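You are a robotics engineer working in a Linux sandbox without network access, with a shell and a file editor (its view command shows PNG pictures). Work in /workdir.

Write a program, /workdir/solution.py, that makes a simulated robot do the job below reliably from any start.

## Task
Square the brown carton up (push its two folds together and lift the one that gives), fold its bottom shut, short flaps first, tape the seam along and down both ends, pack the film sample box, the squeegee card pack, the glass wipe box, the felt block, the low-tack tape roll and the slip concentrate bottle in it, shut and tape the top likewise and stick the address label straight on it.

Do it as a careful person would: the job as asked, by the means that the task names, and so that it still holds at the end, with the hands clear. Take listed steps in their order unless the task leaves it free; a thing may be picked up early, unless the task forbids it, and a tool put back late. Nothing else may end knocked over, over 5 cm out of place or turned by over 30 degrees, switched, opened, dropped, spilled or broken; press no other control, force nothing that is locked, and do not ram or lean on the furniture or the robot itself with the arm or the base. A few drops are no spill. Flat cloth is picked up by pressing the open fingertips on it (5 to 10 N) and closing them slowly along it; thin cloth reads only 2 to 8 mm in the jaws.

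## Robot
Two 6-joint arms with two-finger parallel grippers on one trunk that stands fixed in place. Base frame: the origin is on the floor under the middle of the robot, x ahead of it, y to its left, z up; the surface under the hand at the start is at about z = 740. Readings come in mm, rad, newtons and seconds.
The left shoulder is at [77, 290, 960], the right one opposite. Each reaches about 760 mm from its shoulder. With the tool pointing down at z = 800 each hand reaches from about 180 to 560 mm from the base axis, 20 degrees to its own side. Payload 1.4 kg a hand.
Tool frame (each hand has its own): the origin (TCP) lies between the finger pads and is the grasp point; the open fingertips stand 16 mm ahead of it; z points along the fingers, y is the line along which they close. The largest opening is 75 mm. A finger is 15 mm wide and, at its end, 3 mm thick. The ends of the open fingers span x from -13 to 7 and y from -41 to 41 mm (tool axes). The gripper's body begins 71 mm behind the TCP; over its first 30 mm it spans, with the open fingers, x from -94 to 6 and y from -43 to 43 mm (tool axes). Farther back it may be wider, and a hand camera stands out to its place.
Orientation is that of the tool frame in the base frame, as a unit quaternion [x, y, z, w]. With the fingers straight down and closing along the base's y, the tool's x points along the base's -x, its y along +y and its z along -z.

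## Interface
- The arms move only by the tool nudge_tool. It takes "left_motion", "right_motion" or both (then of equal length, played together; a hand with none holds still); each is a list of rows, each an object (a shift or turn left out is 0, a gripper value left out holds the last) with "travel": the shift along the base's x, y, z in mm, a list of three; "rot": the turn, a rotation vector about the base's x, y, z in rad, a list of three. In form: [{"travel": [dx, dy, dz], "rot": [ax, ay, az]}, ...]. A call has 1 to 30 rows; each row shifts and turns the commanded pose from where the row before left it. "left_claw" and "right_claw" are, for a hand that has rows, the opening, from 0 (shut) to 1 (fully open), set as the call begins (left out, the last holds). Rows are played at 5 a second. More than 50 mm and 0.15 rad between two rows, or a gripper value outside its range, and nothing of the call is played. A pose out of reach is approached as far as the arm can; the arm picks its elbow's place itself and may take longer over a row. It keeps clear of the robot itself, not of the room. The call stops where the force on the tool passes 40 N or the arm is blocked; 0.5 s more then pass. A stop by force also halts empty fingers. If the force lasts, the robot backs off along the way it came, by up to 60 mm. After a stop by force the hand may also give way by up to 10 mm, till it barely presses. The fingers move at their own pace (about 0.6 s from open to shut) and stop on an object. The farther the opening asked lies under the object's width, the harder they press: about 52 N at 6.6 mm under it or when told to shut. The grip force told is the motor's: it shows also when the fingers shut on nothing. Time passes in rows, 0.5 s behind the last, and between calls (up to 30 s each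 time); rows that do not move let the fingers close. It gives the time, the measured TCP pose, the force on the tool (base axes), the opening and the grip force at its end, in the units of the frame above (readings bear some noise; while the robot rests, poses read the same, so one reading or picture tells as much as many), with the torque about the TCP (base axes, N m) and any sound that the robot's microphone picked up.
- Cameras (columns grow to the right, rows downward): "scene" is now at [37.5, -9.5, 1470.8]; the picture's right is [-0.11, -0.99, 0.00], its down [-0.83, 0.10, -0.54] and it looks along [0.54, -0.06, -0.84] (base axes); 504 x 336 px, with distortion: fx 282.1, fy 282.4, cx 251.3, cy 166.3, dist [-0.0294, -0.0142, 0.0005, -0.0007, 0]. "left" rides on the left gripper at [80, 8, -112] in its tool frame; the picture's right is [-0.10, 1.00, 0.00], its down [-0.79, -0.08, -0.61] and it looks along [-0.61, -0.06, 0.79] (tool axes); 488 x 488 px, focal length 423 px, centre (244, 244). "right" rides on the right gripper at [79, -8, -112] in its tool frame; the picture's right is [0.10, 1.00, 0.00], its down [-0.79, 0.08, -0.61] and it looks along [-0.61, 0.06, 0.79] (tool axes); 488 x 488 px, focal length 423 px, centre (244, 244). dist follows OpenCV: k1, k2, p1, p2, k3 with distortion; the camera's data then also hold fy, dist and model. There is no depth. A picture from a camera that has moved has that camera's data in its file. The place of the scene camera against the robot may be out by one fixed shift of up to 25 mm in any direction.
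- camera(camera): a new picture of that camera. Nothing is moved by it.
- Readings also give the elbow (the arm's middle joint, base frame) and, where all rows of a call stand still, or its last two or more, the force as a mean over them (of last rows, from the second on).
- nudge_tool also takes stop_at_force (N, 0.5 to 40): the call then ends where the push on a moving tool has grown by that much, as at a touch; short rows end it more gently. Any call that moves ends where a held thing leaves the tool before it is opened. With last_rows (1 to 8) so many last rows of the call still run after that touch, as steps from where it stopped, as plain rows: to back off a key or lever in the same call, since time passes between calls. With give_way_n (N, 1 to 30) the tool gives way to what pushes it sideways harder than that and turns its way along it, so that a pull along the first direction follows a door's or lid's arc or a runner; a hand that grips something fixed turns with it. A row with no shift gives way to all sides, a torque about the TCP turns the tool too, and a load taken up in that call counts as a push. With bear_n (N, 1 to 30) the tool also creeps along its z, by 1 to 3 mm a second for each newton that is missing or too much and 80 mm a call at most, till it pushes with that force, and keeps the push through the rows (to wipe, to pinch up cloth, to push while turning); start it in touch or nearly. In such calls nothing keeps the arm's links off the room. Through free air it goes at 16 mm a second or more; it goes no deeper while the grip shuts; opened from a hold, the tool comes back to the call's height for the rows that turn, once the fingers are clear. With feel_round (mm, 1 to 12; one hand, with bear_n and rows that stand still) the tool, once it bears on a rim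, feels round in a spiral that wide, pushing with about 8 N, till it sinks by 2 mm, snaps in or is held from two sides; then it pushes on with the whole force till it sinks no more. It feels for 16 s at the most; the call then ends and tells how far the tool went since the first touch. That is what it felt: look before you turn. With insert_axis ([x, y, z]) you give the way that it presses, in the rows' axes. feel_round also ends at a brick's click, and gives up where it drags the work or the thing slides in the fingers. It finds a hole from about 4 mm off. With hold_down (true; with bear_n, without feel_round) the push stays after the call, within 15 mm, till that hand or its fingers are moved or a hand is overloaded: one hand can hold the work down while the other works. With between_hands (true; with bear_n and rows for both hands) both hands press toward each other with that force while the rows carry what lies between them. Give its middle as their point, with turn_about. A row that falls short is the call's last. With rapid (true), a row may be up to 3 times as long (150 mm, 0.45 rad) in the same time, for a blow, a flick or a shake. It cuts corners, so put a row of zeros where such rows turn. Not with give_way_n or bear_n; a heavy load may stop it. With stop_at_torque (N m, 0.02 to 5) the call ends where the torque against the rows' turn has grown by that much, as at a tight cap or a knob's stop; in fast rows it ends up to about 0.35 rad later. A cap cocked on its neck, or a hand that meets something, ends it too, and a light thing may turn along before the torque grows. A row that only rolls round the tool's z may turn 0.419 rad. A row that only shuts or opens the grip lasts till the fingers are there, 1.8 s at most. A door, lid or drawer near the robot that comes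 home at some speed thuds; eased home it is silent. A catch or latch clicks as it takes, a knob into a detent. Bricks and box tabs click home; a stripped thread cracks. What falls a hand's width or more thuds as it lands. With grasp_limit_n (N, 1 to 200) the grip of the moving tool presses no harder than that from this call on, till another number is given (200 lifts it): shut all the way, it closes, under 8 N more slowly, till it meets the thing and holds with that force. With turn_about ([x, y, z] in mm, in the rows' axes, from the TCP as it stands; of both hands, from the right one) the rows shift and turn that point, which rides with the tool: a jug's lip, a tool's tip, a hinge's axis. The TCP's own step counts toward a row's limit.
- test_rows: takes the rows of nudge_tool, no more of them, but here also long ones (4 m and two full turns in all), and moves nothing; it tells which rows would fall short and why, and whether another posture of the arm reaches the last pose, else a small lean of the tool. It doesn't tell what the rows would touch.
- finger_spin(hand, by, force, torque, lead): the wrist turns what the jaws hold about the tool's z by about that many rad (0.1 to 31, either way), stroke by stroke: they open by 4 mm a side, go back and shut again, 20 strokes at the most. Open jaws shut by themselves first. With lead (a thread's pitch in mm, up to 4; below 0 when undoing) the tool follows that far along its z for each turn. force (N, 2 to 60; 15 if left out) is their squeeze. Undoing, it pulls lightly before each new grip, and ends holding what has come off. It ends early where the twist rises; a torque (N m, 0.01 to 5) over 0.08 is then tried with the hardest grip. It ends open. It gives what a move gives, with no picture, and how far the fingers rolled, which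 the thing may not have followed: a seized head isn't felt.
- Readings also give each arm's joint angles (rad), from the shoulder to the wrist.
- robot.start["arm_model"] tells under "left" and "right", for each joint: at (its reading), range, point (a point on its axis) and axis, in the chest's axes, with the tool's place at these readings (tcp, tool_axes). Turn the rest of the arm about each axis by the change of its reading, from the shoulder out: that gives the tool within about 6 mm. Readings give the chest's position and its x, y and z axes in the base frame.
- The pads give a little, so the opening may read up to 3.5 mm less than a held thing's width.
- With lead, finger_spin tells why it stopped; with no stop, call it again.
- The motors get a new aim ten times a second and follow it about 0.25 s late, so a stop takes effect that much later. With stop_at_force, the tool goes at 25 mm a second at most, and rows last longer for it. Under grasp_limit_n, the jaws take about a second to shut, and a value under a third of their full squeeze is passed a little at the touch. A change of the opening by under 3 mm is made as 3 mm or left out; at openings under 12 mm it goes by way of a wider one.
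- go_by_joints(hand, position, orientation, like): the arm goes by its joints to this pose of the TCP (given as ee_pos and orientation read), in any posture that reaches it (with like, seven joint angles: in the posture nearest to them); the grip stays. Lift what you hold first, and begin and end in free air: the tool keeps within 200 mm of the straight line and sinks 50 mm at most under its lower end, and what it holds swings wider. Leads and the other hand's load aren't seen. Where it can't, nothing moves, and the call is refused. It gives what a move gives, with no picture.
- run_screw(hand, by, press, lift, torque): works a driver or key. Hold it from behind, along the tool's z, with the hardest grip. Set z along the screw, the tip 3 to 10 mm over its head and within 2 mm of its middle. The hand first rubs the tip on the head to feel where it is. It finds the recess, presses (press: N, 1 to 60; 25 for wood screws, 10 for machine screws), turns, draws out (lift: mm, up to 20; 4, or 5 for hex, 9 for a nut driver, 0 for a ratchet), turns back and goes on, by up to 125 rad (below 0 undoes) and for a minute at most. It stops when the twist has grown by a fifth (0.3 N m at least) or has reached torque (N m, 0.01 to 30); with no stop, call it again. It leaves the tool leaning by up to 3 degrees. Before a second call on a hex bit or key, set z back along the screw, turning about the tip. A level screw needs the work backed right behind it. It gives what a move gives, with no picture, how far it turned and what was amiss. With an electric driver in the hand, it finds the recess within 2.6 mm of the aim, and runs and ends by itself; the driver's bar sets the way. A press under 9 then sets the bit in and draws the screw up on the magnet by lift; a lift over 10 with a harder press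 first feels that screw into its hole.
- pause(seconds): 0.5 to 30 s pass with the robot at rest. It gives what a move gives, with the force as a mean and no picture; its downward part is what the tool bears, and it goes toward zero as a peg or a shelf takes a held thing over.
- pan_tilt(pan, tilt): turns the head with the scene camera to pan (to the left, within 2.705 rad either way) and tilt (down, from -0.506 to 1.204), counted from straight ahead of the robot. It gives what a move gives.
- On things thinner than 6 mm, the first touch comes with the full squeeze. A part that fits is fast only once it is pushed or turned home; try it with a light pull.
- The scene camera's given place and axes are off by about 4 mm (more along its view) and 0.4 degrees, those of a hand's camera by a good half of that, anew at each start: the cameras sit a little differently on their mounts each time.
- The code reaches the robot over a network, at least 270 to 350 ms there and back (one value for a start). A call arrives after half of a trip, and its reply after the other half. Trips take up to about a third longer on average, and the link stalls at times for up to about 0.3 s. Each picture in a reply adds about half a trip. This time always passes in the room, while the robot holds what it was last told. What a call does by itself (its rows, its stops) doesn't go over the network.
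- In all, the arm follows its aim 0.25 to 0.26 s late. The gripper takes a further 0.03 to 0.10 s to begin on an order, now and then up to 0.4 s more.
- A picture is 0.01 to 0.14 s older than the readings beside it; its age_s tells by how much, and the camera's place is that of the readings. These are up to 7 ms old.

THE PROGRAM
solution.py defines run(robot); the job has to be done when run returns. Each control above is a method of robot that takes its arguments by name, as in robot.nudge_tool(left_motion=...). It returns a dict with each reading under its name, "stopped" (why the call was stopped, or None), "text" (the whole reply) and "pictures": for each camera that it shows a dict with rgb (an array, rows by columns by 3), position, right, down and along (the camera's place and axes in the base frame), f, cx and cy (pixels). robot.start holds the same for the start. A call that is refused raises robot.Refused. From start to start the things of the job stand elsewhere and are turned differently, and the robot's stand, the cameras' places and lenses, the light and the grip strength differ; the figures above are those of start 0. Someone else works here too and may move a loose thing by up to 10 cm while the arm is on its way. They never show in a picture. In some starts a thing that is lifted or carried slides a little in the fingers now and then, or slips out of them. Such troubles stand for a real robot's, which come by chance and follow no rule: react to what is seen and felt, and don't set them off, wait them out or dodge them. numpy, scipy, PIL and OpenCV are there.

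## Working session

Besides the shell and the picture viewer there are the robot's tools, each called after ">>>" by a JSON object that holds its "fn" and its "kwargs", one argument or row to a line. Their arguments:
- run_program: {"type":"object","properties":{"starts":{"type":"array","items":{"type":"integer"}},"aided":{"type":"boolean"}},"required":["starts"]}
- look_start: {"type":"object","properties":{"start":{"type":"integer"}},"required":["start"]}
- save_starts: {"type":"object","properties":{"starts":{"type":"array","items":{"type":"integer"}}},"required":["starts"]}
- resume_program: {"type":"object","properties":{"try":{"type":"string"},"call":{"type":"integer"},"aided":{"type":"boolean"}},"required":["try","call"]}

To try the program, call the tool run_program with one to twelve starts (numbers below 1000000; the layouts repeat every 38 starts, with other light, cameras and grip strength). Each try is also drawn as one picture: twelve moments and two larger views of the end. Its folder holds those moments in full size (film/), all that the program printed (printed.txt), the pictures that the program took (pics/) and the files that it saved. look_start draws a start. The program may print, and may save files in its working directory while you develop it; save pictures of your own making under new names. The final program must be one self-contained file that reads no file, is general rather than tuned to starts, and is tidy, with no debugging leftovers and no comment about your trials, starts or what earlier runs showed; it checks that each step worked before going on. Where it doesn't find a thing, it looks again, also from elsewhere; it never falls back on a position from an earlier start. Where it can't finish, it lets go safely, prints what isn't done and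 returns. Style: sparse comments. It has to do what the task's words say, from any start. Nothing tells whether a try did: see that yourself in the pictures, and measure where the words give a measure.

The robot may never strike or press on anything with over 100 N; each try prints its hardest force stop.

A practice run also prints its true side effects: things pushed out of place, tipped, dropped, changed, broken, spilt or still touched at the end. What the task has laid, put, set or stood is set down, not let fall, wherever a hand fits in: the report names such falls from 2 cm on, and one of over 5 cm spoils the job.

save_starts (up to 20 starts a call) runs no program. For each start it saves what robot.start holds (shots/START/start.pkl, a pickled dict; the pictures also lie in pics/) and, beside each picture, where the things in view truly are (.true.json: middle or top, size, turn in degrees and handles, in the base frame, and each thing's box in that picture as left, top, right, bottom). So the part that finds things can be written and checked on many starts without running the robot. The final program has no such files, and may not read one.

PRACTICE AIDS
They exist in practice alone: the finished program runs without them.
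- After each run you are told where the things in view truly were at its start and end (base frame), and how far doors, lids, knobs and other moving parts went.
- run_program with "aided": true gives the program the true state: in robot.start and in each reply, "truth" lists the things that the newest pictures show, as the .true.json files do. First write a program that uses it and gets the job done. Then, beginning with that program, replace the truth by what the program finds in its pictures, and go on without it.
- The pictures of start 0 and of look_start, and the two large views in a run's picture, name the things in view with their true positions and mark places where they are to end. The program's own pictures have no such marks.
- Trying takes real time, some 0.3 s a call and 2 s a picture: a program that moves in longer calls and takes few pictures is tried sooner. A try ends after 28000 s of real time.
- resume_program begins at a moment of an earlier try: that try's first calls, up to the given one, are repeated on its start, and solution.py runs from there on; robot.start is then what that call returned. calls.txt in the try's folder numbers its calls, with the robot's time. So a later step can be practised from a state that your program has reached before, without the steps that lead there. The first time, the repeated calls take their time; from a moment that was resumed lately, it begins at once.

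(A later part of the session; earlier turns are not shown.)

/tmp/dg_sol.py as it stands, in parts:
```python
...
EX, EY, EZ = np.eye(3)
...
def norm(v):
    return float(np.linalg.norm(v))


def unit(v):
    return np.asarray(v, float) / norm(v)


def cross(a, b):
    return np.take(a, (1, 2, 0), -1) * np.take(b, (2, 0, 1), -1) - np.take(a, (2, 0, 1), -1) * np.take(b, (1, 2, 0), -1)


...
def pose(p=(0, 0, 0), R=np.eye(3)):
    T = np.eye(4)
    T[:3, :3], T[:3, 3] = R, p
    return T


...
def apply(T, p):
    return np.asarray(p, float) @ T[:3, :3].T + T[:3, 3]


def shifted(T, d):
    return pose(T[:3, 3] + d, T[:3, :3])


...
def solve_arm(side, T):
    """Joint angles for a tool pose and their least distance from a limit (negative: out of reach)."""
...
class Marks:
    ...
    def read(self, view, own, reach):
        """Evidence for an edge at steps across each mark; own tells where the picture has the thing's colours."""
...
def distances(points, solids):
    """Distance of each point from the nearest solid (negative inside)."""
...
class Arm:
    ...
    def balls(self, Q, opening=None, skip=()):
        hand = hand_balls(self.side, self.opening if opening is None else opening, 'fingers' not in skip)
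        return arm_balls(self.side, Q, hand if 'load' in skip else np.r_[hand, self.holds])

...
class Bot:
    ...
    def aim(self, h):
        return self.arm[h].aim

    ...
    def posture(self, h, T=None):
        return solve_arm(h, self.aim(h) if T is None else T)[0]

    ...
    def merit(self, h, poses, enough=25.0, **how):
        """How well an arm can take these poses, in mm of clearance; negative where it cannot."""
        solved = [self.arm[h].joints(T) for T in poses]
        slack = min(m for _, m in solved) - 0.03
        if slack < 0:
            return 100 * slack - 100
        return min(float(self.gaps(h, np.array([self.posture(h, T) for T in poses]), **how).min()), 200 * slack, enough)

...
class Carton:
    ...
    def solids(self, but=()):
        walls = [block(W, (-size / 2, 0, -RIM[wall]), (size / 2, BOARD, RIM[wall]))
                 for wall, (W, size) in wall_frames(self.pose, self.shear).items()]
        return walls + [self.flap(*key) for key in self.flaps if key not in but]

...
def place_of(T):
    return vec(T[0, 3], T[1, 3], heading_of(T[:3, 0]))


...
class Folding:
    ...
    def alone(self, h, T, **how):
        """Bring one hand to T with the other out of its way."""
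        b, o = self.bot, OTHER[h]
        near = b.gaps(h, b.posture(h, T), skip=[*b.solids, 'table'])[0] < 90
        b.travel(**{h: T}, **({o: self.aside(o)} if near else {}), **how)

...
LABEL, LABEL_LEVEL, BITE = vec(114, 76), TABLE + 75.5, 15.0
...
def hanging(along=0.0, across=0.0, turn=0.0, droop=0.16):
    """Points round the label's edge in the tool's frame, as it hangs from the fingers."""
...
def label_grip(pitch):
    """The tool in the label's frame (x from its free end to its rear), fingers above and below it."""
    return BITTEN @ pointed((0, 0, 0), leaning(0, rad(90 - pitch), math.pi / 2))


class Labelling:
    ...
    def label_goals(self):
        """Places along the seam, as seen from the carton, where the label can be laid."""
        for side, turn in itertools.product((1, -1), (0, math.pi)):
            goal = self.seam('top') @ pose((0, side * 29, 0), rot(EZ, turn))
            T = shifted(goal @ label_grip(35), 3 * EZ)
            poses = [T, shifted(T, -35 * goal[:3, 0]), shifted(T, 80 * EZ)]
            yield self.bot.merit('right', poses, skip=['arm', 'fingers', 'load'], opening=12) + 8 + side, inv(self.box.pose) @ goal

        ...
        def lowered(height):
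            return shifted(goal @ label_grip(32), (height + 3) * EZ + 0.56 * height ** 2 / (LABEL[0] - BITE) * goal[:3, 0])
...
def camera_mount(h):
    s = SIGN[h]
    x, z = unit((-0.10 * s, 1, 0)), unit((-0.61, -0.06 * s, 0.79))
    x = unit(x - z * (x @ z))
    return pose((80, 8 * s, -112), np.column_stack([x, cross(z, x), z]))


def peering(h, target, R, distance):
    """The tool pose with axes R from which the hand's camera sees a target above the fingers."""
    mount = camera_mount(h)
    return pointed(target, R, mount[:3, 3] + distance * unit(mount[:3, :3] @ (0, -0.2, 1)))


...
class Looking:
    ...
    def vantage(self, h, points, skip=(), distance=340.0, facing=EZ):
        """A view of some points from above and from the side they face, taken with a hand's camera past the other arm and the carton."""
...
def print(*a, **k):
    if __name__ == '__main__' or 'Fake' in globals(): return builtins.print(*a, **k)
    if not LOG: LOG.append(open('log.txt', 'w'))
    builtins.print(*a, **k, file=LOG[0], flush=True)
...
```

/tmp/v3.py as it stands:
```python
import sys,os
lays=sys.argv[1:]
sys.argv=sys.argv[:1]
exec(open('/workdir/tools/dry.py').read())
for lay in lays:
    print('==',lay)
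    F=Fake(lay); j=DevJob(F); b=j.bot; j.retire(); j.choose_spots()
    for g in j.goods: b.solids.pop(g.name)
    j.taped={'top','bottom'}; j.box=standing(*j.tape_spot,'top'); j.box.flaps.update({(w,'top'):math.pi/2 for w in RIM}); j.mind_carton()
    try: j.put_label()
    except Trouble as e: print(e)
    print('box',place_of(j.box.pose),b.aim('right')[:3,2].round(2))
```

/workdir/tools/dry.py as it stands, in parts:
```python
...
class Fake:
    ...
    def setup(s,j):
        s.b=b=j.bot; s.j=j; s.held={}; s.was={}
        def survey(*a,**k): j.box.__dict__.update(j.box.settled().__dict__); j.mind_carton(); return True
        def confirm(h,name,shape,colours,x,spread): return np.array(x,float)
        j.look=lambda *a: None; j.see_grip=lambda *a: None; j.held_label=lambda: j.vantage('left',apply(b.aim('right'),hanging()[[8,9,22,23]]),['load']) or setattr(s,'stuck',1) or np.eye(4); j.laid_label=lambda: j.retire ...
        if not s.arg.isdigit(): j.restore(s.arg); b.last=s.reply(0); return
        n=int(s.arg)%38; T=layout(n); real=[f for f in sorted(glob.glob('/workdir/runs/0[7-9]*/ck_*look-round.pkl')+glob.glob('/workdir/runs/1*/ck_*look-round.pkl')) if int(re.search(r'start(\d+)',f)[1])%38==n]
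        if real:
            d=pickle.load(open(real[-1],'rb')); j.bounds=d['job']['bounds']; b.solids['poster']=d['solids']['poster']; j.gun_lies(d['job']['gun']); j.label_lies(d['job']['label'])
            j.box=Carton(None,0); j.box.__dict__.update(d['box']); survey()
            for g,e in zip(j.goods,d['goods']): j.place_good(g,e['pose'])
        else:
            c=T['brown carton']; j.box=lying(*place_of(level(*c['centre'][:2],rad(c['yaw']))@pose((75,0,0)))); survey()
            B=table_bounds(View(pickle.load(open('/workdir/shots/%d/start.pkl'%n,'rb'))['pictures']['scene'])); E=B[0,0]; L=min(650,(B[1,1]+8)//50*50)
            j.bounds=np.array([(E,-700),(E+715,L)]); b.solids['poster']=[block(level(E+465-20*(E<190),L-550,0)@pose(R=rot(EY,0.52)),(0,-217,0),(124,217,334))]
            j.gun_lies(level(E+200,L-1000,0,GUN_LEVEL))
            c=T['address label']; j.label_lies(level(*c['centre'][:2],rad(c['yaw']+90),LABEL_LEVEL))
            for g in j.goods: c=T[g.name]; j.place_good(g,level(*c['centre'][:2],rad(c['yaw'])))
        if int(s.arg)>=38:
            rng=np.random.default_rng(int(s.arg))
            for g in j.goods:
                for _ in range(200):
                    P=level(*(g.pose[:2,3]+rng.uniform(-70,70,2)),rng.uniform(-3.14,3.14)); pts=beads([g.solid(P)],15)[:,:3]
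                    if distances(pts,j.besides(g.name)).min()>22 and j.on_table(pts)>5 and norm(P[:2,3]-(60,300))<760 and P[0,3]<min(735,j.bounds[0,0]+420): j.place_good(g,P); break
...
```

```bash
cd /workdir && export OMP_NUM_THREADS=1; cat > /tmp/w1.py <<'E'
import sys
sys.path.insert(0,'/workdir/tools'); from ckl import *
import time
for pat in ['081_start130/ck_1944*','081_start117/ck_1729*','081_start97/ck_1818*']:
    j=ckl(pat); b=j.bot
    opts=sorted(j.label_goals(),key=rating,reverse=True)
    print(pat,[round(o[0]) for o in opts], place_of(j.box.pose).round(2))
    spot=opts[0][1]; goal=j.box.pose@spot
    print('goal x',goal[:3,0].round(2),goal[:3,3].round())
    Rs=Rotation.random(12000, np.random.default_rng(0)).as_matrix()
    for pitch,height in ((32,85),(20,85),(10,85),(10,110),(0,110)):
        T0=shifted(goal @ label_grip(pitch), (height + 3) * EZ + 0.56 * 85 ** 2 / (LABEL[0] - BITE) * goal[:3, 0])
        m=b.merit('right',[T0],opening=0)
        b.arm['right'].aim=T0
        b.at=lambda h: b.arm[h].aim
        q=b.posture('right',T0)
        points = apply(T0, hanging()[[8, 9, 22, 23]])
        facing = unit(cross(points[2] - points[0], points[1] - points[0])); facing*=np.sign(facing[2])
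        target=points.mean(0)
        centres, radii = b.arm['right'].balls(q, skip=['load'])
        res=[]
        for k,R in enumerate(Rs):
            T=peering('left',target,R,340+110*(k%2))
            eye=apply(T,camera_mount('left')[:3,3])
            d=unit(eye-target)
            if d[2]>0.4 and d@facing>0.15 and solve_arm('left',T)[1]>0.12:
                rays = np.linspace(points, [eye] * len(points), 20)[3:].reshape(-1, 3)
                sight = min((np.linalg.norm(rays[:, None] - centres, axis=-1) - radii).min(), distances(rays, b.solids['carton']).min())
                room=b.merit('left',[T],45)-25
                if room>-8: res.append((round(min(d[2],d@facing+0.1),2),round(d[2],2),round(d@facing,2),round(sight),round(room)))
        res.sort(reverse=True)
        print(pitch,height,'merit',round(m),'facing',facing.round(2),len(res),[tuple(map(float,r)) for r in res[:3]])
E
python3 /tmp/w1.py
```

```text
081_start130/ck_1944* [19, 17, -214, -249] [495.6 -69.2  -0.5]
goal x [ 0.9 -0.5  0. ] [481. -95. 848.]
32 85 merit 11 facing [ 0.6 -0.3  0.7] 5 [(0.4, 0.79, 0.3, 16.0, 0.0), (0.37, 0.86, 0.27, 12.0, 7.0), (0.3, 0.81, 0.2, 1.0, -1.0)]
20 85 merit 25 facing [ 0.5 -0.3  0.8] 33 [(0.65, 0.83, 0.55, 30.0, 0.0), (0.61, 0.86, 0.51, 38.0, -3.0), (0.6, 0.82, 0.5, 28.0, 9.0)]
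10 85 merit 25 facing [ 0.3 -0.2  0.9] 78 [(0.76, 0.83, 0.66, 38.0, 6.0), (0.75, 0.86, 0.65, 47.0, -3.0), (0.72, 0.82, 0.62, 35.0, 13.0)]
10 110 merit 25 facing [ 0.3 -0.2  0.9] 63 [(0.76, 0.83, 0.66, 38.0, 6.0), (0.75, 0.86, 0.65, 47.0, -4.0), (0.73, 0.87, 0.63, 50.0, -2.0)]
0 110 merit 25 facing [ 0.2 -0.1  1. ] 98 [(0.82, 0.83, 0.72, 42.0, 19.0), (0.81, 0.83, 0.71, 47.0, 20.0), (0.8, 0.8, 0.71, 42.0, 20.0)]
081_start117/ck_1729* [19, 17, -218, -253] [501.6 -69.5  -0.5]
goal x [ 0.9 -0.5  0. ] [487. -95. 848.]
32 85 merit 11 facing [ 0.6 -0.3  0.7] 4 [(0.4, 0.79, 0.3, 16.0, 0.0), (0.37, 0.86, 0.27, 12.0, -6.0), (0.3, 0.81, 0.2, 1.0, 0.0)]
20 85 merit 25 facing [ 0.5 -0.3  0.8] 27 [(0.65, 0.83, 0.55, 30.0, 1.0), (0.61, 0.86, 0.51, 38.0, 0.0), (0.6, 0.82, 0.5, 28.0, 10.0)]
10 85 merit 25 facing [ 0.3 -0.2  0.9] 70 [(0.76, 0.83, 0.66, 38.0, 10.0), (0.75, 0.86, 0.65, 47.0, -1.0), (0.71, 0.8, 0.61, 34.0, 20.0)]
10 110 merit 25 facing [ 0.3 -0.2  0.9] 60 [(0.76, 0.83, 0.66, 38.0, 0.0), (0.75, 0.86, 0.65, 47.0, -1.0), (0.73, 0.87, 0.63, 50.0, 0.0)]
0 110 merit 25 facing [ 0.2 -0.1  1. ] 96 [(0.82, 0.83, 0.72, 42.0, 20.0), (0.81, 0.83, 0.71, 47.0, 20.0), (0.8, 0.8, 0.71, 42.0, -6.0)]
081_start97/ck_1818* [19, 10, -145, -174] [426.5 -86.7  -0.7]
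goal x [ 0.7 -0.7  0. ] [ 407. -108.  848.]
32 85 merit 11 facing [ 0.5 -0.5  0.7] 2 [(0.49, 0.85, 0.39, 22.0, -5.0), (0.42, 0.82, 0.32, 18.0, -8.0)]
20 85 merit 25 facing [ 0.4 -0.3  0.8] 16 [(0.65, 0.85, 0.55, 31.0, 9.0), (0.62, 0.89, 0.52, 34.0, 2.0), (0.59, 0.82, 0.49, 27.0, 20.0)]
10 85 merit -107 facing [ 0.3 -0.2  0.9] 34 [(0.77, 0.85, 0.67, 38.0, 5.0), (0.74, 0.85, 0.64, 45.0, -1.0), (0.71, 0.82, 0.61, 35.0, 20.0)]
10 110 merit -113 facing [ 0.3 -0.2  0.9] 29 [(0.71, 0.82, 0.61, 35.0, 1.0), (0.7, 0.82, 0.6, 34.0, 9.0), (0.67, 0.82, 0.57, 35.0, 20.0)]
0 110 merit -181 facing [ 0.1 -0.1  1. ] 76 [(0.83, 0.83, 0.73, 43.0, 9.0), (0.81, 0.83, 0.71, 46.0, 10.0), (0.81, 0.82, 0.71, 41.0, -5.0)]
```

```bash
cd /workdir && export OMP_NUM_THREADS=1; tools/e <<'E'
sub('label','''        view = self.vantage('left', points, ['load'], facing=facing * np.sign(facing[2]))
''','''        try:
            view = self.vantage('left', points, ['load'], facing=facing * np.sign(facing[2]))
        except Trouble:
            print('The label cannot be viewed in the fingers; it is laid as it was taken.')
            return np.eye(4)
''')
sub('label','''        def lowered(height):
            return shifted(goal @ label_grip(32), (height + 3) * EZ + 0.56 * height ** 2 / (LABEL[0] - BITE) * goal[:3, 0])
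        self.alone('right', lowered(85))
''','''        def lowered(height, pitch=32):
            return shifted(goal @ label_grip(pitch), (height + 3) * EZ + 0.56 * height ** 2 / (LABEL[0] - BITE) * goal[:3, 0])
        flattest = max((14, 20, 26, 32), key=lambda pitch: min(b.merit('right', [lowered(85, pitch)], opening=0), 8) - 0.1 * pitch)
        self.alone('right', lowered(85, flattest))
''')
E
python3 - <<'E'
import re
s=open('/workdir/tools/dry.py').read()
old="j.held_label=lambda: j.vantage('left',apply(b.aim('right'),hanging()[[8,9,22,23]]),['load']) or"
new="j.held_label=lambda: j.vantage('left',apply(b.aim('right'),hanging()[[8,9,22,23]]),['load'],facing=(lambda p:(lambda f:f*np.sign(f[2]))(unit(cross(p[2]-p[0],p[1]-p[0]))))(apply(b.aim('right'),hanging()[[8,9,22,23]]))) or"
assert old in s
open('/workdir/tools/dry.py','w').write(s.replace(old,new))
E
(python3 /tmp/v3.py 3 16 21 0 2>&1 | grep -E "==|choose|box|found|best" | cut -c1-120) ; W=190 tools/lg 81_73 'CK fold and tape the bottom' 'zzzz' | head -70
```

```text
== 3
   choose tape the carton here [10.2]
   choose pack the carton here [10.8]
   choose label the carton [13.1]
   choose move the carton [26.7]
   choose take the label [23.2, 36]
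   choose lay the label [19.3]
   choose look from close by [26.5, 5956, 0.7]
   choose press the label on [22.5, 'right', 180, 25]
box [500.  -70.    2.6] [ 0.4 -0.2 -0.9]
== 16
   choose tape the carton here [10.2]
   choose pack the carton here [4.7]
   choose label the carton [16.9]
   choose move the carton [26.7]
   choose take the label [25.0, 30]
   choose lay the label [19.3]
   choose look from close by [26.5, 5956, 0.7]
   choose press the label on [22.5, 'right', 180, 25]
box [500.  -70.    2.6] [ 0.4 -0.2 -0.9]
== 21
   choose tape the carton here [14.4]
   choose pack the carton here [14.7]
   choose label the carton [18.0]
   choose take the label [25.0, 30]
   choose lay the label [19.3]
   choose look from close by [26.7, 7256, 0.7]
   choose press the label on [24.0, 'right', 0, 10]
box [425.  -85.    2.4] [-0.1  0.1 -1. ]
== 0
   choose tape the carton here [14.4]
   choose pack the carton here [13.5]
   choose label the carton [18.0]
   choose take the label [25.0, 30]
   choose lay the label [19.3]
   choose look from close by [26.7, 7256, 0.7]
   choose press the label on [24.0, 'right', 0, 10]
box [425.  -85.    2.4] [-0.1  0.1 -1. ]
CK fold and tape the bottom 666s call +323
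 clasps [(18, [0.0, -0.71, 0.71], 45), (6, [0.29, -0.79, 0.54], 45)]
 clasps [(18, [0.0, -0.71, 0.71], 45), (-1, [0.0, 0.95, 0.32], 25)]
 choose lay the carton down [5.8]
survey v58 673s 0.87 0.98 66 at 432,-101,866 y-39 sh89
 clasped 683s box 445,-96,866 yaw-39 sh90 Bb90 Fb90 Lb90 | l e0,5,-4 F-8,8,1 r e1,1,-2 F7,-7,1 
 >> [684.8] stopped in row 4 (left hand): the arm was blocked; the commanded pose is now the measured one
 tips [-1 -2 2] [ 0 -1 1] 685s box 436,-104,866 yaw-42 sh90 Bb90 Fb90 Lb89 | stopped in row 4 (left hand): the arm was blocked; the commanded pose is now the measured one
survey v59 689s 0.64 0.94 14 at 467,-92,818 y-37 sh89 | err [ 43 17 -48] r[-69 58 3] sh-0
survey v59 689s 0.89 0.98 69 at 425,-110,866 y-42 sh89
 clasps [(18, [0.0, -0.71, 0.71], 45), (9, [0.0, 0.84, 0.54], 45)]
 choose lay the carton down [9.3]
survey v60 697s 0.89 0.98 66 at 425,-110,866 y-41 sh89
 clasped 706s box 438,-105,866 yaw-42 sh90 Bb90 Fb90 Lb89 | l e0,5,-5 F-6,7,0 r e-1,-2,-12 F7,-5,-3 
 >> [708.7] stopped in row 4 (left hand): the arm was blocked; the commanded pose is now the measured one
 tips [-1 -1 3] [1 1 6] 709s box 436,-121,866 yaw-43 sh90 Bb90 Fb90 Lb89 | stopped in row 4 (left hand): the arm was blocked; the commanded pose is now the measured one
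survey v61 713s 0.66 0.95 21 at 465,-109,818 y-38 sh89 | err [ 42 16 -48] r[-68 59 3] sh-0
survey v61 713s 0.86 0.98 74 at 424,-126,866 y-42 sh89
 clasps [(18, [0.0, -0.71, 0.71], 45), (12, [0.29, -0.79, 0.54], 45)]
 clasps [(18, [0.0, -0.71, 0.71], 45), (5, [0.0, 0.9, 0.44], 35)]
 choose lay the carton down [11.7]
survey v62 721s 0.87 0.98 66 at 424,-126,866 y-41 sh89
 clasped 730s box 435,-120,867 yaw-43 sh90 Bb90 Fb90 Lb89 | l e-3,7,-9 F-7,8,1 r e-3,2,-11 F14,-3,-5 
 >> [732.0] stopped in row 4 (left hand): the arm was blocked; the commanded pose is now the measured one
 tips [-1 -1 4] [0 0 5] 732s box 435,-122,866 yaw-47 sh90 Bb90 Fb90 Lb89 | stopped in row 4 (left hand): the arm was blocked; the commanded pose is now the measured one
survey v63 736s 0.67 0.94 19 at 465,-112,818 y-43 sh89 | err [ 45 14 -48] r[-63 64 3] sh-0
survey v63 736s 0.87 0.98 64 at 422,-128,866 y-46 sh89
 clasps [(18, [0.0, -0.71, 0.71], 45), (13, [0.27, -0.73, 0.63], 55)]
 clasps [(18, [0.0, -0.71, 0.71], 45), (11, [0.0, 0.78, 0.63], 55)]
 choose lay the carton down [12.5]
survey v64 741s 0.88 0.98 70 at 422,-128,866 y-46 sh89
 clasped 750s box 435,-124,866 yaw-47 sh90 Bb90 Fb90 Lb89 | l e0,5,-4 F-6,9,2 r e1,1,1 F6,-6,0 
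 >> [752.0] stopped in row 4 (left hand): the arm was blocked; the commanded pose is now the measured one
 tips [-1 -1 2] [ 0 0 -1] 752s box 433,-129,866 yaw-49 sh90 Bb90 Fb90 Lb89 | stopped in row 4 (left hand): the arm was blocked; the commanded pose is now the measured one
survey v65 756s 0.63 0.95 21 at 464,-120,818 y-45 sh89 | err [ 45 13 -48] r[-61 66 3] sh-0
survey v65 756s 0.91 0.99 74 at 420,-134,866 y-49 sh89
survey v65 756s 0.91 0.99 74 at 420,-134,866 y-48 sh89
 clasps [(18, [0.0, -0.71, 0.71], 45), (17, [0.0, 0.78, 0.63], 55)]
 choose lay the carton down [17.2]
survey v66 765s 0.91 0.98 74 at 421,-135,866 y-48 sh89 | err [ 3 -2 0] r[0 0 0] sh-0
 clasped 774s box 432,-129,866 yaw-49 sh90 Bb90 Fb90 Lb89 | l e0,6,-5 F-6,10,3 r e-2,0,-10 F8,-6,-3 
 >> [775.9] stopped in row 4 (left hand): the arm was blocked; the commanded pose is now the measured one
 tips [-2 -1 3] [0 0 5] 776s box 429,-138,866 yaw-53 sh90 Bb90 Fb90 Lb89 | stopped in row 4 (left hand): the arm was blocked; the commanded pose is now the measured one
survey v67 780s 0.61 0.94 23 at 461,-133,818 y-50 sh89 | err [ 45 10 -48] r[-56 71 2] sh-0
survey v67 780s 0.93 0.99 83 at 418,-144,866 y-52 sh89
survey v67 780s 0.93 0.99 83 at 417,-144,866 y-52 sh89
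 clasps [(18, [0.0, -0.71, 0.71], 45), (17, [0.0, 0.78, 0.63], 55)]
 choose lay the carton down [17.2]
survey v68 784s 0.93 0.98 78 at 418,-144,866 y-52 sh89
 clasped 793s box 430,-140,866 yaw-52 sh90 Bb90 Fb90 Lb89 | l e1,4,-4 F-4,7,-1 r e1,-1,-1 F6,-6,1 
 >> [795.2] stopped in row 4 (left hand): the arm was blocked; the commanded pose is now the measured one
 tips [-1 -1 2] [0 0 1] 795s box 425,-147,866 yaw-56 sh90 Bb90 Fb90 Lb89 | stopped in row 4 (left hand): the arm was blocked; the commanded pose is now the measured one
survey v69 799s 0.67 0.95 26 at 458,-142,818 y-52 sh89 | err [ 47 10 -48] r[-52 73 3] sh-0
survey v69 799s 0.92 0.99 84 at 413,-153,866 y-55 sh89
 clasps [(18, [0.0, -0.71, 0.71], 45), (17, [0.0, 0.78, 0.63], 55)]
 choose lay the carton down [17.2]
survey v70 804s 0.91 0.99 78 at 413,-153,866 y-55 sh89
 clasped 813s box 426,-149,866 yaw-56 sh90 Bb90 Fb90 Lb89 | l e0,4,-3 F-4,8,-1 r e-1,0,-3 F6,-6,0 
 >> [815.0] stopped in row 4 (left hand): the arm was blocked; the commanded pose is now the measured one
 tips [-1 -1 2] [0 0 1] 815s box 421,-157,866 yaw-60 sh90 Bb89 Fb90 Lb89 | stopped in row 4 (left hand): the arm was blocked; the commanded pose is now the measured one
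survey v71 819s 0.67 0.96 29 at 456,-153,818 y-56 sh89 | err [ 48 8 -48] r[-47 77 2] sh-0
survey v71 819s 0.92 0.99 83 at 409,-162,866 y-59 sh89
survey v71 819s 0.92 0.98 83 at 409,-162,866 y-59 sh89
 clasps [(18, [0.0, -0.71, 0.71], 45), (17, [0.0, 0.78, 0.63], 55)]
 choose lay the carton down [17.2]
survey v72 823s 0.91 0.98 80 at 409,-162,866 y-59 sh89
 clasped 832s box 422,-158,866 yaw-59 sh90 Bb89 Fb90 Lb89 | l e-2,3,-4 F-3,8,-1 r e0,0,-2 F5,-7,0 
 >> [834.7] stopped in row 4 (left hand): the arm was blocked; the commanded pose is now the measured one
 tips [0 0 2] [0 0 1] 835s box 417,-165,866 yaw-64 sh90 Bb89 Fb90 Lb89 | stopped in row 4 (left hand): the arm was blocked; the commanded pose is now the measured one
survey v73 839s 0.53 0.95 29 at 449,-160,818 y-65 sh89 | err [ 45 9 -48] r[-38 81 -1] sh-0
```

```bash
cd /workdir && cat src/turn.py
```

```text
# ---------------------------------------------------------------- moving the carton

class Turning:
    def clasps(self, path, spot, axis, fuss):
        """Ways to hold the carton between two fingertips on a line through spot, along a path of poses.

        A tip grips only where the flat side of one finger faces the wall; fuss tells how much that counts."""
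        b, box = self.bot, self.box
        half = (LENGTH * axis[0] + WIDTH * axis[1]) / 2 + BOARD
        marks = path[::max(1, (len(path) - 1) // 3)]
        rooms = [{'carton': [(T @ inv(box.pose) @ P, size) for P, size in box.solids()]} for T in marks]
        side = np.sign(sum(T[:3, :3] @ axis for T in marks) @ (-0.2, 1, 0))

        def tips(h, poses, R, gap):
            n = axis * side * SIGN[h]
            return [pointed(apply(T, spot + n * (half + gap)), rot(EZ, heading_of(T[:3, :3] @ -n)) @ R) for T in poses]

        def options(h):
            for lean, off, roll in itertools.product((25, 35, 45, 55, 65), (0, -20, 20, -40, 40), (90, -90, 70, -70, 110, -110, 45, -45, 135, -135, 0, 180)):
                R = leaning(rad(off), rad(lean))
                R = R @ rot(EZ, heading_of(R[0]) + rad(roll))
                score = 18.0
                for T, room in zip(tips(h, marks, R, 0), rooms):
                    score = min(score, b.merit(h, [T], skip=['arm', 'fingers'], opening=0, instead=room)) if score > 0 else score
                if score > 0:
                    score = min(score, b.merit(h, tips(h, [path[0], path[-1]], R, 30), skip=['arm', 'carton'], opening=0) + 10)
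                yield score - fuss * (max(0, abs(R[0, 0]) - 0.15) + max(0, 0.6 - abs(R[0, 1]))) - 0.02 * abs(off), R
        best = {h: max(options(h), key=rating) for h in SIDES}
        print('   clasps', [(round(s), R[0].round(2).tolist(), round(deg(math.acos(-R[2, 2])))) for s, R in best.values()]) #DEV
        return min(score for score, _ in best.values()), lambda h, poses, gap: tips(h, poses, best[h][1], gap)

    def lead(self, path, tips, force, speed):
        """Clasp the carton and take it along a path, steering the soft arms back whenever they stray."""
        b = self.bot

        def inward(h, T):
            return unit(tips(h, [T], 0)[0][:3, 3] - tips(h, [T], 1)[0][:3, 3])
        self.together(**{h: tips(h, path[:1], 30)[0] for h in SIDES}, claw={'left': 0, 'right': 0})
        if self.stirred():
            return
        b.move(**{h: tips(h, path[:1], 12) for h in SIDES}, speed=60)
        b.settle(*SIDES)
        b.move(**{h: tips(h, path[:1], 2) for h in SIDES}, speed=25)
        b.move(press={h: force * inward(h, path[0]) for h in SIDES}, least=8)
        self.note('clasped') #DEV
        steer, now = {h: np.zeros(3) for h in SIDES}, path[0]
        for T in path[1:]:
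            for h in SIDES:
                stray = b.error(h) + steer[h]
                steer[h] = np.clip(steer[h] - 0.5 * (stray - (stray @ inward(h, now)) * inward(h, now)), -14, 14)
            now = T
            stop = b.move(**{h: shifted(tips(h, [T], 2)[0], steer[h]) for h in SIDES}, press={h: force * inward(h, T) for h in SIDES}, speed=speed)
            self.note('tips %s %s' % tuple((b.error(h) + steer[h]).round().astype(int) for h in SIDES)) #DEV
            if stop or sum(b.error(h) @ inward(h, T) for h in SIDES) > 25:
                break
        b.move(press={h: np.zeros(3) for h in SIDES}, least=8)
        b.move(**{h: tips(h, [now], 30) for h in SIDES}, speed=50)
        self.resurvey([self.box.moved(T) for T in (path[-1], path[0], now)])

    def tumble(self, veer):
        """Poses in which the carton is lifted by a pivot, swings over on it and is set down on a long wall; and that pivot."""
        B = self.box.pose
        ahead = B[:3, 1] * np.sign(B[:3, 1] @ (1, 0.5, 0))
        pivot, path = B[:3, 3] - 50 * ahead - 5 * EZ, []
        for angle, on, up in ((0, 0, 0), (10, 6, 20), (20, 12, 37), (30, 18, 50), (40, 24, 59), (55, 30, 66), (65, 55, 50), (75, 75, 28), (90, 85, 5)):
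            T = turned(turned(B, cross(EZ, ahead), rad(angle), pivot), EZ, veer * min(angle / 55, 1), pivot)
            path.append(shifted(T, on * rot(EZ, veer) @ ahead + up * EZ))
        return path, apply(inv(B), pivot)

    def lay_down(self):
        """Tip the carton, which stands on its top flaps, away from the robot onto a long wall."""
        for last in (False, True):
            ways = [(*self.clasps(path, pivot, EX, 40), path) for path, pivot in map(self.tumble, (rad(-15), rad(-30)))]
            if last or max(way[0] for way in ways) > 3:
                break
            self.bring(vec(max(430, self.bounds[0, 0] + 115), -80, rad(122)))
        tips, path = self.choose(ways, 'lay the carton down', -4)
        self.lead(path, tips, 10.0, 35)

    def move_box(self, goal):
        """Slide the standing carton to another place between two fingertips."""
        B = self.box.pose
        path = [blend(B, goal, t) for t in np.linspace(0, 1, 4)]
        step = abs((goal[:3, 3] - B[:3, 3]) @ B[:3, :3])
        ways = [(*self.clasps(path, spot, axis, 12), axis) for spot, axis in ((vec(0, 45, 0), EX), (vec(0, -45, 0), EX), (vec(0, 0, 0), EY))]
        tips, = self.choose([(score + 10 * (step @ axis) / (norm(step) + 1), tips) for score, tips, axis in ways], 'move the carton', -6)
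        self.lead(path, tips, 7.0, 40)
```

```bash
cd /workdir && cat src/bot.py
```

```text
# ---------------------------------------------------------------- motion

class Trouble(Exception):
    pass


TIP = vec(0, 0, 16)
STIFFNESS = vec(80, 80, 80, 10, 10, 10)
LAG = np.radians([0.25, 0.6, 0.55, 0.35, 0.5, 0.4])
PLAY = np.radians([0.16, 0.04, 0.02, 0.04, 0.04, 0.05])
FLEX = np.radians([0.0, -0.05, -0.03, -0.66, -0.95, -0.1])
# An arm's errors: joint zeros, extra flex of four joints, the shift and turn of its foot, and those of its camera.
SKEW_USUAL = np.r_[np.radians([0, 0.3, -0.15]), np.zeros(9), -1.7, 0, rad(-0.88), np.zeros(7)]
SKEW_SPREAD = np.r_[np.radians([0.4, 0.4, 0.35, 2.6, 1.3, 2.4, 0.015, 0.04, 0.15, 0.2]),
                    8, 2.5, 2, np.radians([0.2, 0.35, 0.25]), 1.6, 1.3, 4.5, np.radians([0.15, 0.1, 0.15])]


def small(x):
    return pose(x[:3], Rotation.from_rotvec(x[3:6]).as_matrix())


def twist(T):
    return np.r_[T[:3, 3], rotvec(T)]


def joint_axes(side, q):
    s = SIGN[side]
    shoulder, elbow, wrist, palm, T = arm_points(side, q)
    t = vec(s * math.sin(q[0]), math.cos(q[0]), 0)
    axes = np.array([-s * EZ, t, t, t, s * unit(cross(palm - wrist, t)), -s * T[:3, 2]])
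    return np.array([vec(60, s * 300, 960), shoulder, elbow, wrist, palm, palm]), axes, T


def torques(side, q, point, force):
    """Joint torques (N m) made by a force at a point."""
    origins, axes, _ = joint_axes(side, q)
    return (cross(point - origins, force) * axes).sum(1) / 1000


def own_weight(side, q):
    shoulder, elbow, wrist, palm, T = arm_points(side, q)
    origins, axes, _ = joint_axes(side, q)
    total = np.zeros(6)
    for count, mass, point in ((2, 1.2, (shoulder + elbow) / 2), (3, 1.0, (elbow + wrist) / 2), (4, 0.45, wrist),
                               (5, 0.4, palm), (6, 0.7, apply(T, (-38, 0, -95)))):
        total[:count] += (cross(point - origins, -9.81e-3 * mass * EZ) * axes).sum(1)[:count]
    return total


class Arm:
    """One arm: what it was told, and how its true pose differs from its readings."""

    def __init__(self, side, reading):
        self.side = side
        self.skew = SKEW_USUAL
        self.sent = reading
        self.way = np.zeros(6)
        self.trim = np.zeros(6)
        self.load = (0.0, np.zeros(3))
        self.press, self.contact = np.zeros(3), TIP
        self.opening, self.holds, self.taken = 75.0, np.zeros((0, 4)), None
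        self.aim = self.true(reading)

    def grasp(self, weight, centre, holds, opening):
        """Note a thing as held, with the pose and opening at which it can be set down again."""
        self.load, self.holds, self.taken = (weight, centre), holds, (self.aim, opening)

    def release(self):
        self.load, self.holds, self.taken = (0.0, np.zeros(3)), np.zeros((0, 4)), None

    def balls(self, Q, opening=None, skip=()):
        hand = hand_balls(self.side, self.opening if opening is None else opening, 'fingers' not in skip)
        return arm_balls(self.side, Q, hand if 'load' in skip else np.r_[hand, self.holds])

    def carried(self, q):
        """Joint torques from the thing in the hand and from the push that is asked for."""
        weight, centre = self.load
        if not weight and not self.press.any():
            return np.zeros(6)
        T = arm_points(self.side, q)[4]
        return torques(self.side, q, apply(T, centre), -weight * EZ) + torques(self.side, q, apply(T, self.contact), -self.press)

    def bent(self, q, skew, way):
        flex = FLEX + np.r_[0, skew[6:10], 0]
        return skew[:6] - flex * (own_weight(self.side, q) + self.carried(q)) - PLAY * way

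    def mount(self, skew):
        foot = pose((60, SIGN[self.side] * 300, 960))
        return foot @ small(skew[10:16]) @ inv(foot)

    def true(self, reading, skew=None, way=None):
        skew, way = self.skew if skew is None else skew, self.way if way is None else way
        q = solve_arm(self.side, reading)[0]
        bent = arm_points(self.side, q + self.bent(q, skew, way))[4]
        return self.mount(skew) @ bent @ inv(arm_points(self.side, q)[4]) @ reading

    def joints(self, T):
        """Motor angles that bring the tool truly to T, and their distance from the limits."""
        q, margin = solve_arm(self.side, inv(self.mount(self.skew)) @ T)
        reach = min(q[2] - FORE_BEND - 0.15, margin if q[2] <= FORE_BEND + 1e-6 else 9)
        q = q - self.bent(q, self.skew, self.way)
        return q, float(min((q - LOW).min(), (HIGH - q).min(), reach))

    def reached(self, q):
        return self.true(arm_points(self.side, q)[4])

    def order(self, T, press):
        """The pose to command next, with friction and load allowed for."""
        step = self.joints(T)[0] - self.joints(self.aim)[0]
        self.way = np.clip(self.way + step / rad(0.15), -1, 1)
        self.trim = self.trim * np.exp(-abs(step) / 0.12)
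        self.aim, self.press = T, press
        q = self.joints(T)[0]
        lead = np.clip(self.carried(q) / STIFFNESS, -0.43, 0.43)
        if press.any():
            lead *= min(1, 112 / (1 + norm(arm_points(self.side, q - lead)[4][:3, 3] - arm_points(self.side, q)[4][:3, 3])))
        q = q + LAG * self.way + self.trim - lead
        self.sent = arm_points(self.side, np.clip(q, LOW + 0.012, HIGH - 0.012))[4]
        return self.sent


class Bot:
    """Both arms, moved in true base coordinates."""

    def __init__(self, robot):
        self.robot = robot
        self.last = robot.start
        self.arm = {h: Arm(h, self.reading(h)) for h in SIDES}
        self.solids, self.shroud = {}, []
        self.heard, self.most_rows = '', 26

    def reading(self, h):
        return pose(self.last[h + '_ee_pos'], Rotation.from_quat(self.last[h + '_orientation']).as_matrix())

    def at(self, h):
        return self.arm[h].true(self.reading(h))

    def aim(self, h):
        return self.arm[h].aim

    def width(self, h):
        return self.last[h + '_width']

    def error(self, h):
        return self.at(h)[:3, 3] - self.aim(h)[:3, 3]

    def push(self, h):
        """The outer force on the tool, from how far the joints stand off their aims."""
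        arm = self.arm[h]
        q = solve_arm(h, self.reading(h))[0]
        off = (q - solve_arm(h, arm.sent)[0] + LAG * arm.way) * STIFFNESS - arm.carried(q)
        point = apply(self.at(h), arm.contact)
        J = np.column_stack([torques(h, q, point, e) for e in np.eye(3)])
        noise = LAG * STIFFNESS
        return np.linalg.lstsq(J / noise[:, None], off / noise, rcond=None)[0] - arm.press

    def move(self, left=None, right=None, speed=180.0, spin=0.6, claw=None, rest=0, press=None, least=1, **options):
        """Play lists of poses, both hands in step; returns why it stopped early, or None."""
        paths = {h: [p] if isinstance(p, np.ndarray) else list(p) for h, p in zip(SIDES, (left, right)) if p is not None}
        for h in [*(claw or {}), *(press or {})]:
            paths.setdefault(h, [self.aim(h)])
        tracks = {h: [self.aim(h)] for h in paths}
        for k in range(max(len(p) for p in paths.values())):
            ends = {h: (tracks[h][-1], p[min(k, len(p) - 1)]) for h, p in paths.items()}
            n = max(max(norm(b[:3, 3] - a[:3, 3]) / speed, norm(rotvec(b @ inv(a))) / spin) for a, b in ends.values())
            n = max(1, math.ceil(5 * n - 1e-6), least)
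            for h, (a, b) in ends.items():
                tracks[h] += [blend(a, b, (i + 1) / n) for i in range(n)]
        for h, t in tracks.items():
            t += [t[-1]] * rest
            worst = min((self.arm[h].joints(T) for T in t), key=lambda a: a[1])
            if worst[1] < -0.01: print('  !! margin', h, round(worst[1], 2), [round(float(a), 2) for a in worst[0]]) #DEV
        count = len(next(iter(tracks.values()))) - 1
        chunk = math.ceil(count / math.ceil(count / self.most_rows))
        rise = np.minimum(np.arange(count + 1) / (count - rest), 1)[:, None]
        for h in tracks:
            now = self.arm[h].press
            tracks[h] = list(zip(tracks[h], now + rise * (np.asarray((press or {}).get(h, now)) - now)))
        for i in range(0, count, chunk):
            stop = self.play({h: t[i:i + chunk + 1] for h, t in tracks.items()}, claw or {}, options)
            if stop:
                return stop
        return None

    def play(self, tracks, claw, options):
        orders = {h: [self.arm[h].sent] + [self.arm[h].order(*step) for step in t[1:]] for h, t in tracks.items()}
        options = {'grasp_limit_n': 200, **options} if claw else options
        while len(next(iter(orders.values()))) > 1:
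            fine = {h: o[:1] for h, o in orders.items()}
            for k in range(len(next(iter(orders.values()))) - 1):
                n = max(max(norm(o[k + 1][:3, 3] - o[k][:3, 3]) / 49.5, norm(rotvec(o[k + 1] @ inv(o[k]))) / 0.149) for o in orders.values())
                n = max(1, math.ceil(n))
                for h, o in orders.items():
                    fine[h] += [blend(o[k], o[k + 1], (i + 1) / n) for i in range(n)]
            call = {h + '_motion': [{'travel': (B[:3, 3] - A[:3, 3]).tolist(), 'rot': rotvec(B @ inv(A)).tolist()}
                                    for A, B in zip(o[:30], o[1:31])] for h, o in fine.items()}
            call.update({h + '_claw': float(np.clip(w / 75.0, 0, 1)) for h, w in claw.items()})
            try:
                self.last = self.robot.nudge_tool(**call, **options)
            except self.robot.Refused as why:
                self.pause(0.5)
                self.last = {**self.last, 'stopped': 'refused: %s' % why}
            for h, w in claw.items():
                self.arm[h].opening = max(w, min(self.width(h), self.arm[h].opening))
            self.heard += ' '.join(re.findall(r'heard: ([^\n]*)', self.last['text']))
            self.log(tracks) #DEV
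            stop = self.last['stopped'] or ('out of reach' if 'out of reach' in self.last['text'] else None)
            if not stop and any(norm(self.push(h)) > 18 + norm(self.last[h + '_contact_force']) for h in SIDES):
                stop = 'the push gave way'
            if not stop:
                orders = {h: o[30:] for h, o in fine.items()}
            elif 'left the tool' in stop:
                lost = [h for h in tracks if self.arm[h].taken and OTHER[h] + ' hand' not in stop]
                if lost:
                    self.arm[lost[0]].release()
                    for h in tracks:
                        self.resync(h)
                    raise Trouble('a thing slipped out of the %s hand' % lost[0])
                row = int(re.search(r'row (\d+)', stop)[1])
                orders = {h: [self.reading(h)] + o[min(row, len(o) - 1):] for h, o in fine.items()}
            else:
                for h in SIDES if re.search('blocked|gave way', stop) else tracks:
                    self.resync(h)
                return stop
        return None

    def pause(self, seconds):
        self.last = self.robot.pause(seconds=seconds)

    def resync(self, h):
        arm = self.arm[h]
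        arm.sent, arm.way, arm.trim, arm.press = self.reading(h), np.zeros(6), np.zeros(6), np.zeros(3)
        arm.aim = self.at(h)

    def rebase(self, h):
        """In free air: if the hand is not where it was sent, take its orders to have been those that led to where it is."""
        arm = self.arm[h]
        if norm(self.error(h)) > 6:
            print('   rebase', h, self.error(h)) #DEV
            arm.aim, arm.trim = self.at(h), np.zeros(6)
            arm.order(arm.aim, np.zeros(3))

    def settle(self, *hands, within=1.5, tries=3):
        """In free air: trim the orders till the hands are where they were sent."""
        for _ in range(tries):
            off = [h for h in hands if norm(self.error(h)) > within]
            if not off:
                break
            for h in off:
                arm = self.arm[h]
                arm.trim = np.clip(arm.trim + 0.8 * (arm.joints(arm.aim)[0] - solve_arm(h, self.reading(h))[0]), -0.15, 0.15)
            self.move(**{h: self.aim(h) for h in off})

    def posture(self, h, T=None):
        return solve_arm(h, self.aim(h) if T is None else T)[0]

    def gaps(self, h, Q, skip=(), other=None, opening=None, instead=None):
        """Least distance of an arm from the room and from the other arm, for each posture."""
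        mine = centres, radii = self.arm[h].balls(Q, opening, skip)
        solids = [s for name, group in {**self.solids, **(instead or {})}.items() if name not in skip for s in group]
        gap = (distances(centres, solids) - radii).min(1)
        gap = np.minimum(gap, (distances(centres[:, 2:], BODY) - radii[2:]).min(1) - 5)
        gap = np.minimum(gap, ball_gaps((centres[:, :2], radii[:2]), (centres[:, 9:], radii[9:])))
        if 'table' not in skip:
            gap = np.minimum(gap, (centres[..., 2] - radii).min(1) - TABLE)
        if 'arm' not in skip:
            gap = np.minimum(gap, ball_gaps(mine, self.arm[OTHER[h]].balls(self.posture(OTHER[h]) if other is None else other)) - 5)
        return gap

    def merit(self, h, poses, enough=25.0, **how):
        """How well an arm can take these poses, in mm of clearance; negative where it cannot."""
        solved = [self.arm[h].joints(T) for T in poses]
        slack = min(m for _, m in solved) - 0.03
        if slack < 0:
            return 100 * slack - 100
        return min(float(self.gaps(h, np.array([self.posture(h, T) for T in poses]), **how).min()), 200 * slack, enough)

    def reachable(self, h, T):
        """The pose drawn towards the arm's foot as far as is needed to reach it."""
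        poses = [shifted(T, k * unit(foot(h) - T[:3, 3]) * (1, 1, 0)) for k in range(0, 140, 10)]
        return next((U for U in poses if self.arm[h].joints(U)[1] > 0.03), T)

    def travel(self, left=None, right=None, claw=None, speed=240.0):
        """Go to poses through free air, round whatever is known to stand in the way."""
        goals = {h: T for h, T in zip(SIDES, (left, right)) if T is not None}
        claw = claw or {}
        ends = {h: (self.posture(h), self.posture(h, T)) for h, T in goals.items()}

        def test(h, other, clear):
            opening = max(self.arm[h].opening, claw.get(h, 0))

            def room(Q):
                centres, radii = self.arm[h].balls(Q, opening)
                return np.array([self.gaps(h, Q, other=other, opening=opening), (distances(centres, self.shroud) - radii).min(1) + 15])
            (a, b), need = ends[h], room(np.array(ends[h])).T[..., None] - 1
            limit = min(0.12, *[(np.minimum(q - LOW, HIGH - q)).min() - 1e-3 for q in ends[h]])

            def free(Q):
                least = np.minimum(*[k + 0.2 * np.linalg.norm((Q - q) * REACH, axis=1) for k, q in zip(need, (a, b))])
                inside = (np.minimum(Q - LOW, HIGH - Q).min(1) > limit) & (Q[:, 2] > min(0.5, a[2], b[2]) - 1e-3)
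                return inside & (room(Q) > np.minimum(clear, least)).all(0)
            return free
        for clear, order in itertools.product((28, 10, 0), itertools.permutations(goals)):
            ways, other = {}, None
            for h in order:
                blocked = self.gaps(h, ends[h][1], skip=[*self.solids, 'table'], other=other)[0] < -3
                ways[h] = None if blocked else find_way(*ends[h], test(h, other, clear))
                other = ends[h][1]
            if all(ways.values()):
                break
        else:
            raise Trouble('no free way for the %s arm' % ' and '.join(goals))
        paths = {h: self.rows_along(h, ways[h], goals[h], speed) for h in order}
        moves = [{h: path} for h, path in paths.items()]
        if len(paths) == 2:
            n = max(map(len, paths.values()))
            both = {h: p + p[-1:] * (n - len(p)) for h, p in paths.items()}
            gaps = ball_gaps(*[self.arm[h].balls(np.array([self.posture(h, T) for T in p])) for h, p in both.items()])
            if gaps.min() > min(50.0, gaps[0] - 1, gaps[-1] - 1):
                moves = [both]
        for move in moves:
            stop = self.move(**move, claw={h: w for h, w in claw.items() if h in move}, speed=245, spin=0.745)
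            if stop:
                raise Trouble('an arm was stopped on its way: ' + stop)

    def rows_along(self, h, way, goal, speed):
        """Poses a row apart along a joint-space path, easing off at its corners."""
        poses = []
        for a, b in zip(way, way[1:]):
            Ts = [arm_points(h, q)[4] for q in np.linspace(a, b, 9)]
            n = 8 * max(max(norm(B[:3, 3] - A[:3, 3]), 300 * norm(rotvec(B @ inv(A)))) for A, B in zip(Ts, Ts[1:])) / (0.17 * speed)
            steps = np.linspace(0, 1, math.ceil(n + 1e-6) + 1)[1:]
            poses += [arm_points(h, a + (b - a) * t)[4] for t in steps]
        return poses[:-1] + [goal]
```

```bash
cd /workdir && grep -nE " 68[0-6]\.[0-9]| 67[5-9]\.[0-9]" runs/081_start73/calls.txt | cut -c1-400 | head -30; ls runs/081_start73 | grep ck_; grep -c "blocked" runs/0[78]*/log.txt | grep -v ":0"
```

```text
326:326 675.4 s nudge_tool
327:327 676.5 s nudge_tool
328:328 677.5 s nudge_tool
329:329 678.6 s nudge_tool
330:330 680.0 s nudge_tool
331:331 682.7 s nudge_tool
332:332 684.8 s nudge_tool
ck_105.0_-0.866_222.5_look-round.pkl
ck_105.0_-0.866_222.5_plan-the-work.pkl
ck_216.3_-0.098_220.9_make-room.pkl
ck_284.6_-0.147_397.5_square-the-carton-up.pkl
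ck_309.8_0.667_220.0_stand-it-bottom-up.pkl
ck_315.7_-0.874_219.8_shut-bottom.pkl
ck_341.5_-0.878_219.5_shut-bottom.pkl
ck_379.0_-0.880_221.2_shut-bottom.pkl
ck_410.3_-0.880_218.5_shut-bottom.pkl
ck_488.4_-0.859_217.6_shut-bottom.pkl
ck_530.9_-0.864_355.2_gun-bottom.pkl
ck_549.6_0.878_640.9_held.pkl
ck_609.5_0.534_298.5_side.pkl
ck_625.6_0.534_247.9_down.pkl
ck_666.5_-0.864_221.7_fold-and-tape-the-bottom.pkl
ck_838.7_0.810_440.8_trouble.pkl
ck_933.7_-0.855_220.2_trouble.pkl
ck_943.9_-0.855_219.7_trouble.pkl
ck_954.3_-0.860_215.9_trouble.pkl
runs/070_start43/log.txt:1
runs/070_start44/log.txt:1
runs/071_start42/log.txt:2
runs/077_start55/log.txt:2
runs/077_start56/log.txt:2
runs/077_start57/log.txt:2
runs/077_start59/log.txt:2
runs/081_start117/log.txt:4
runs/081_start73/log.txt:20
runs/081_start97/log.txt:2
```

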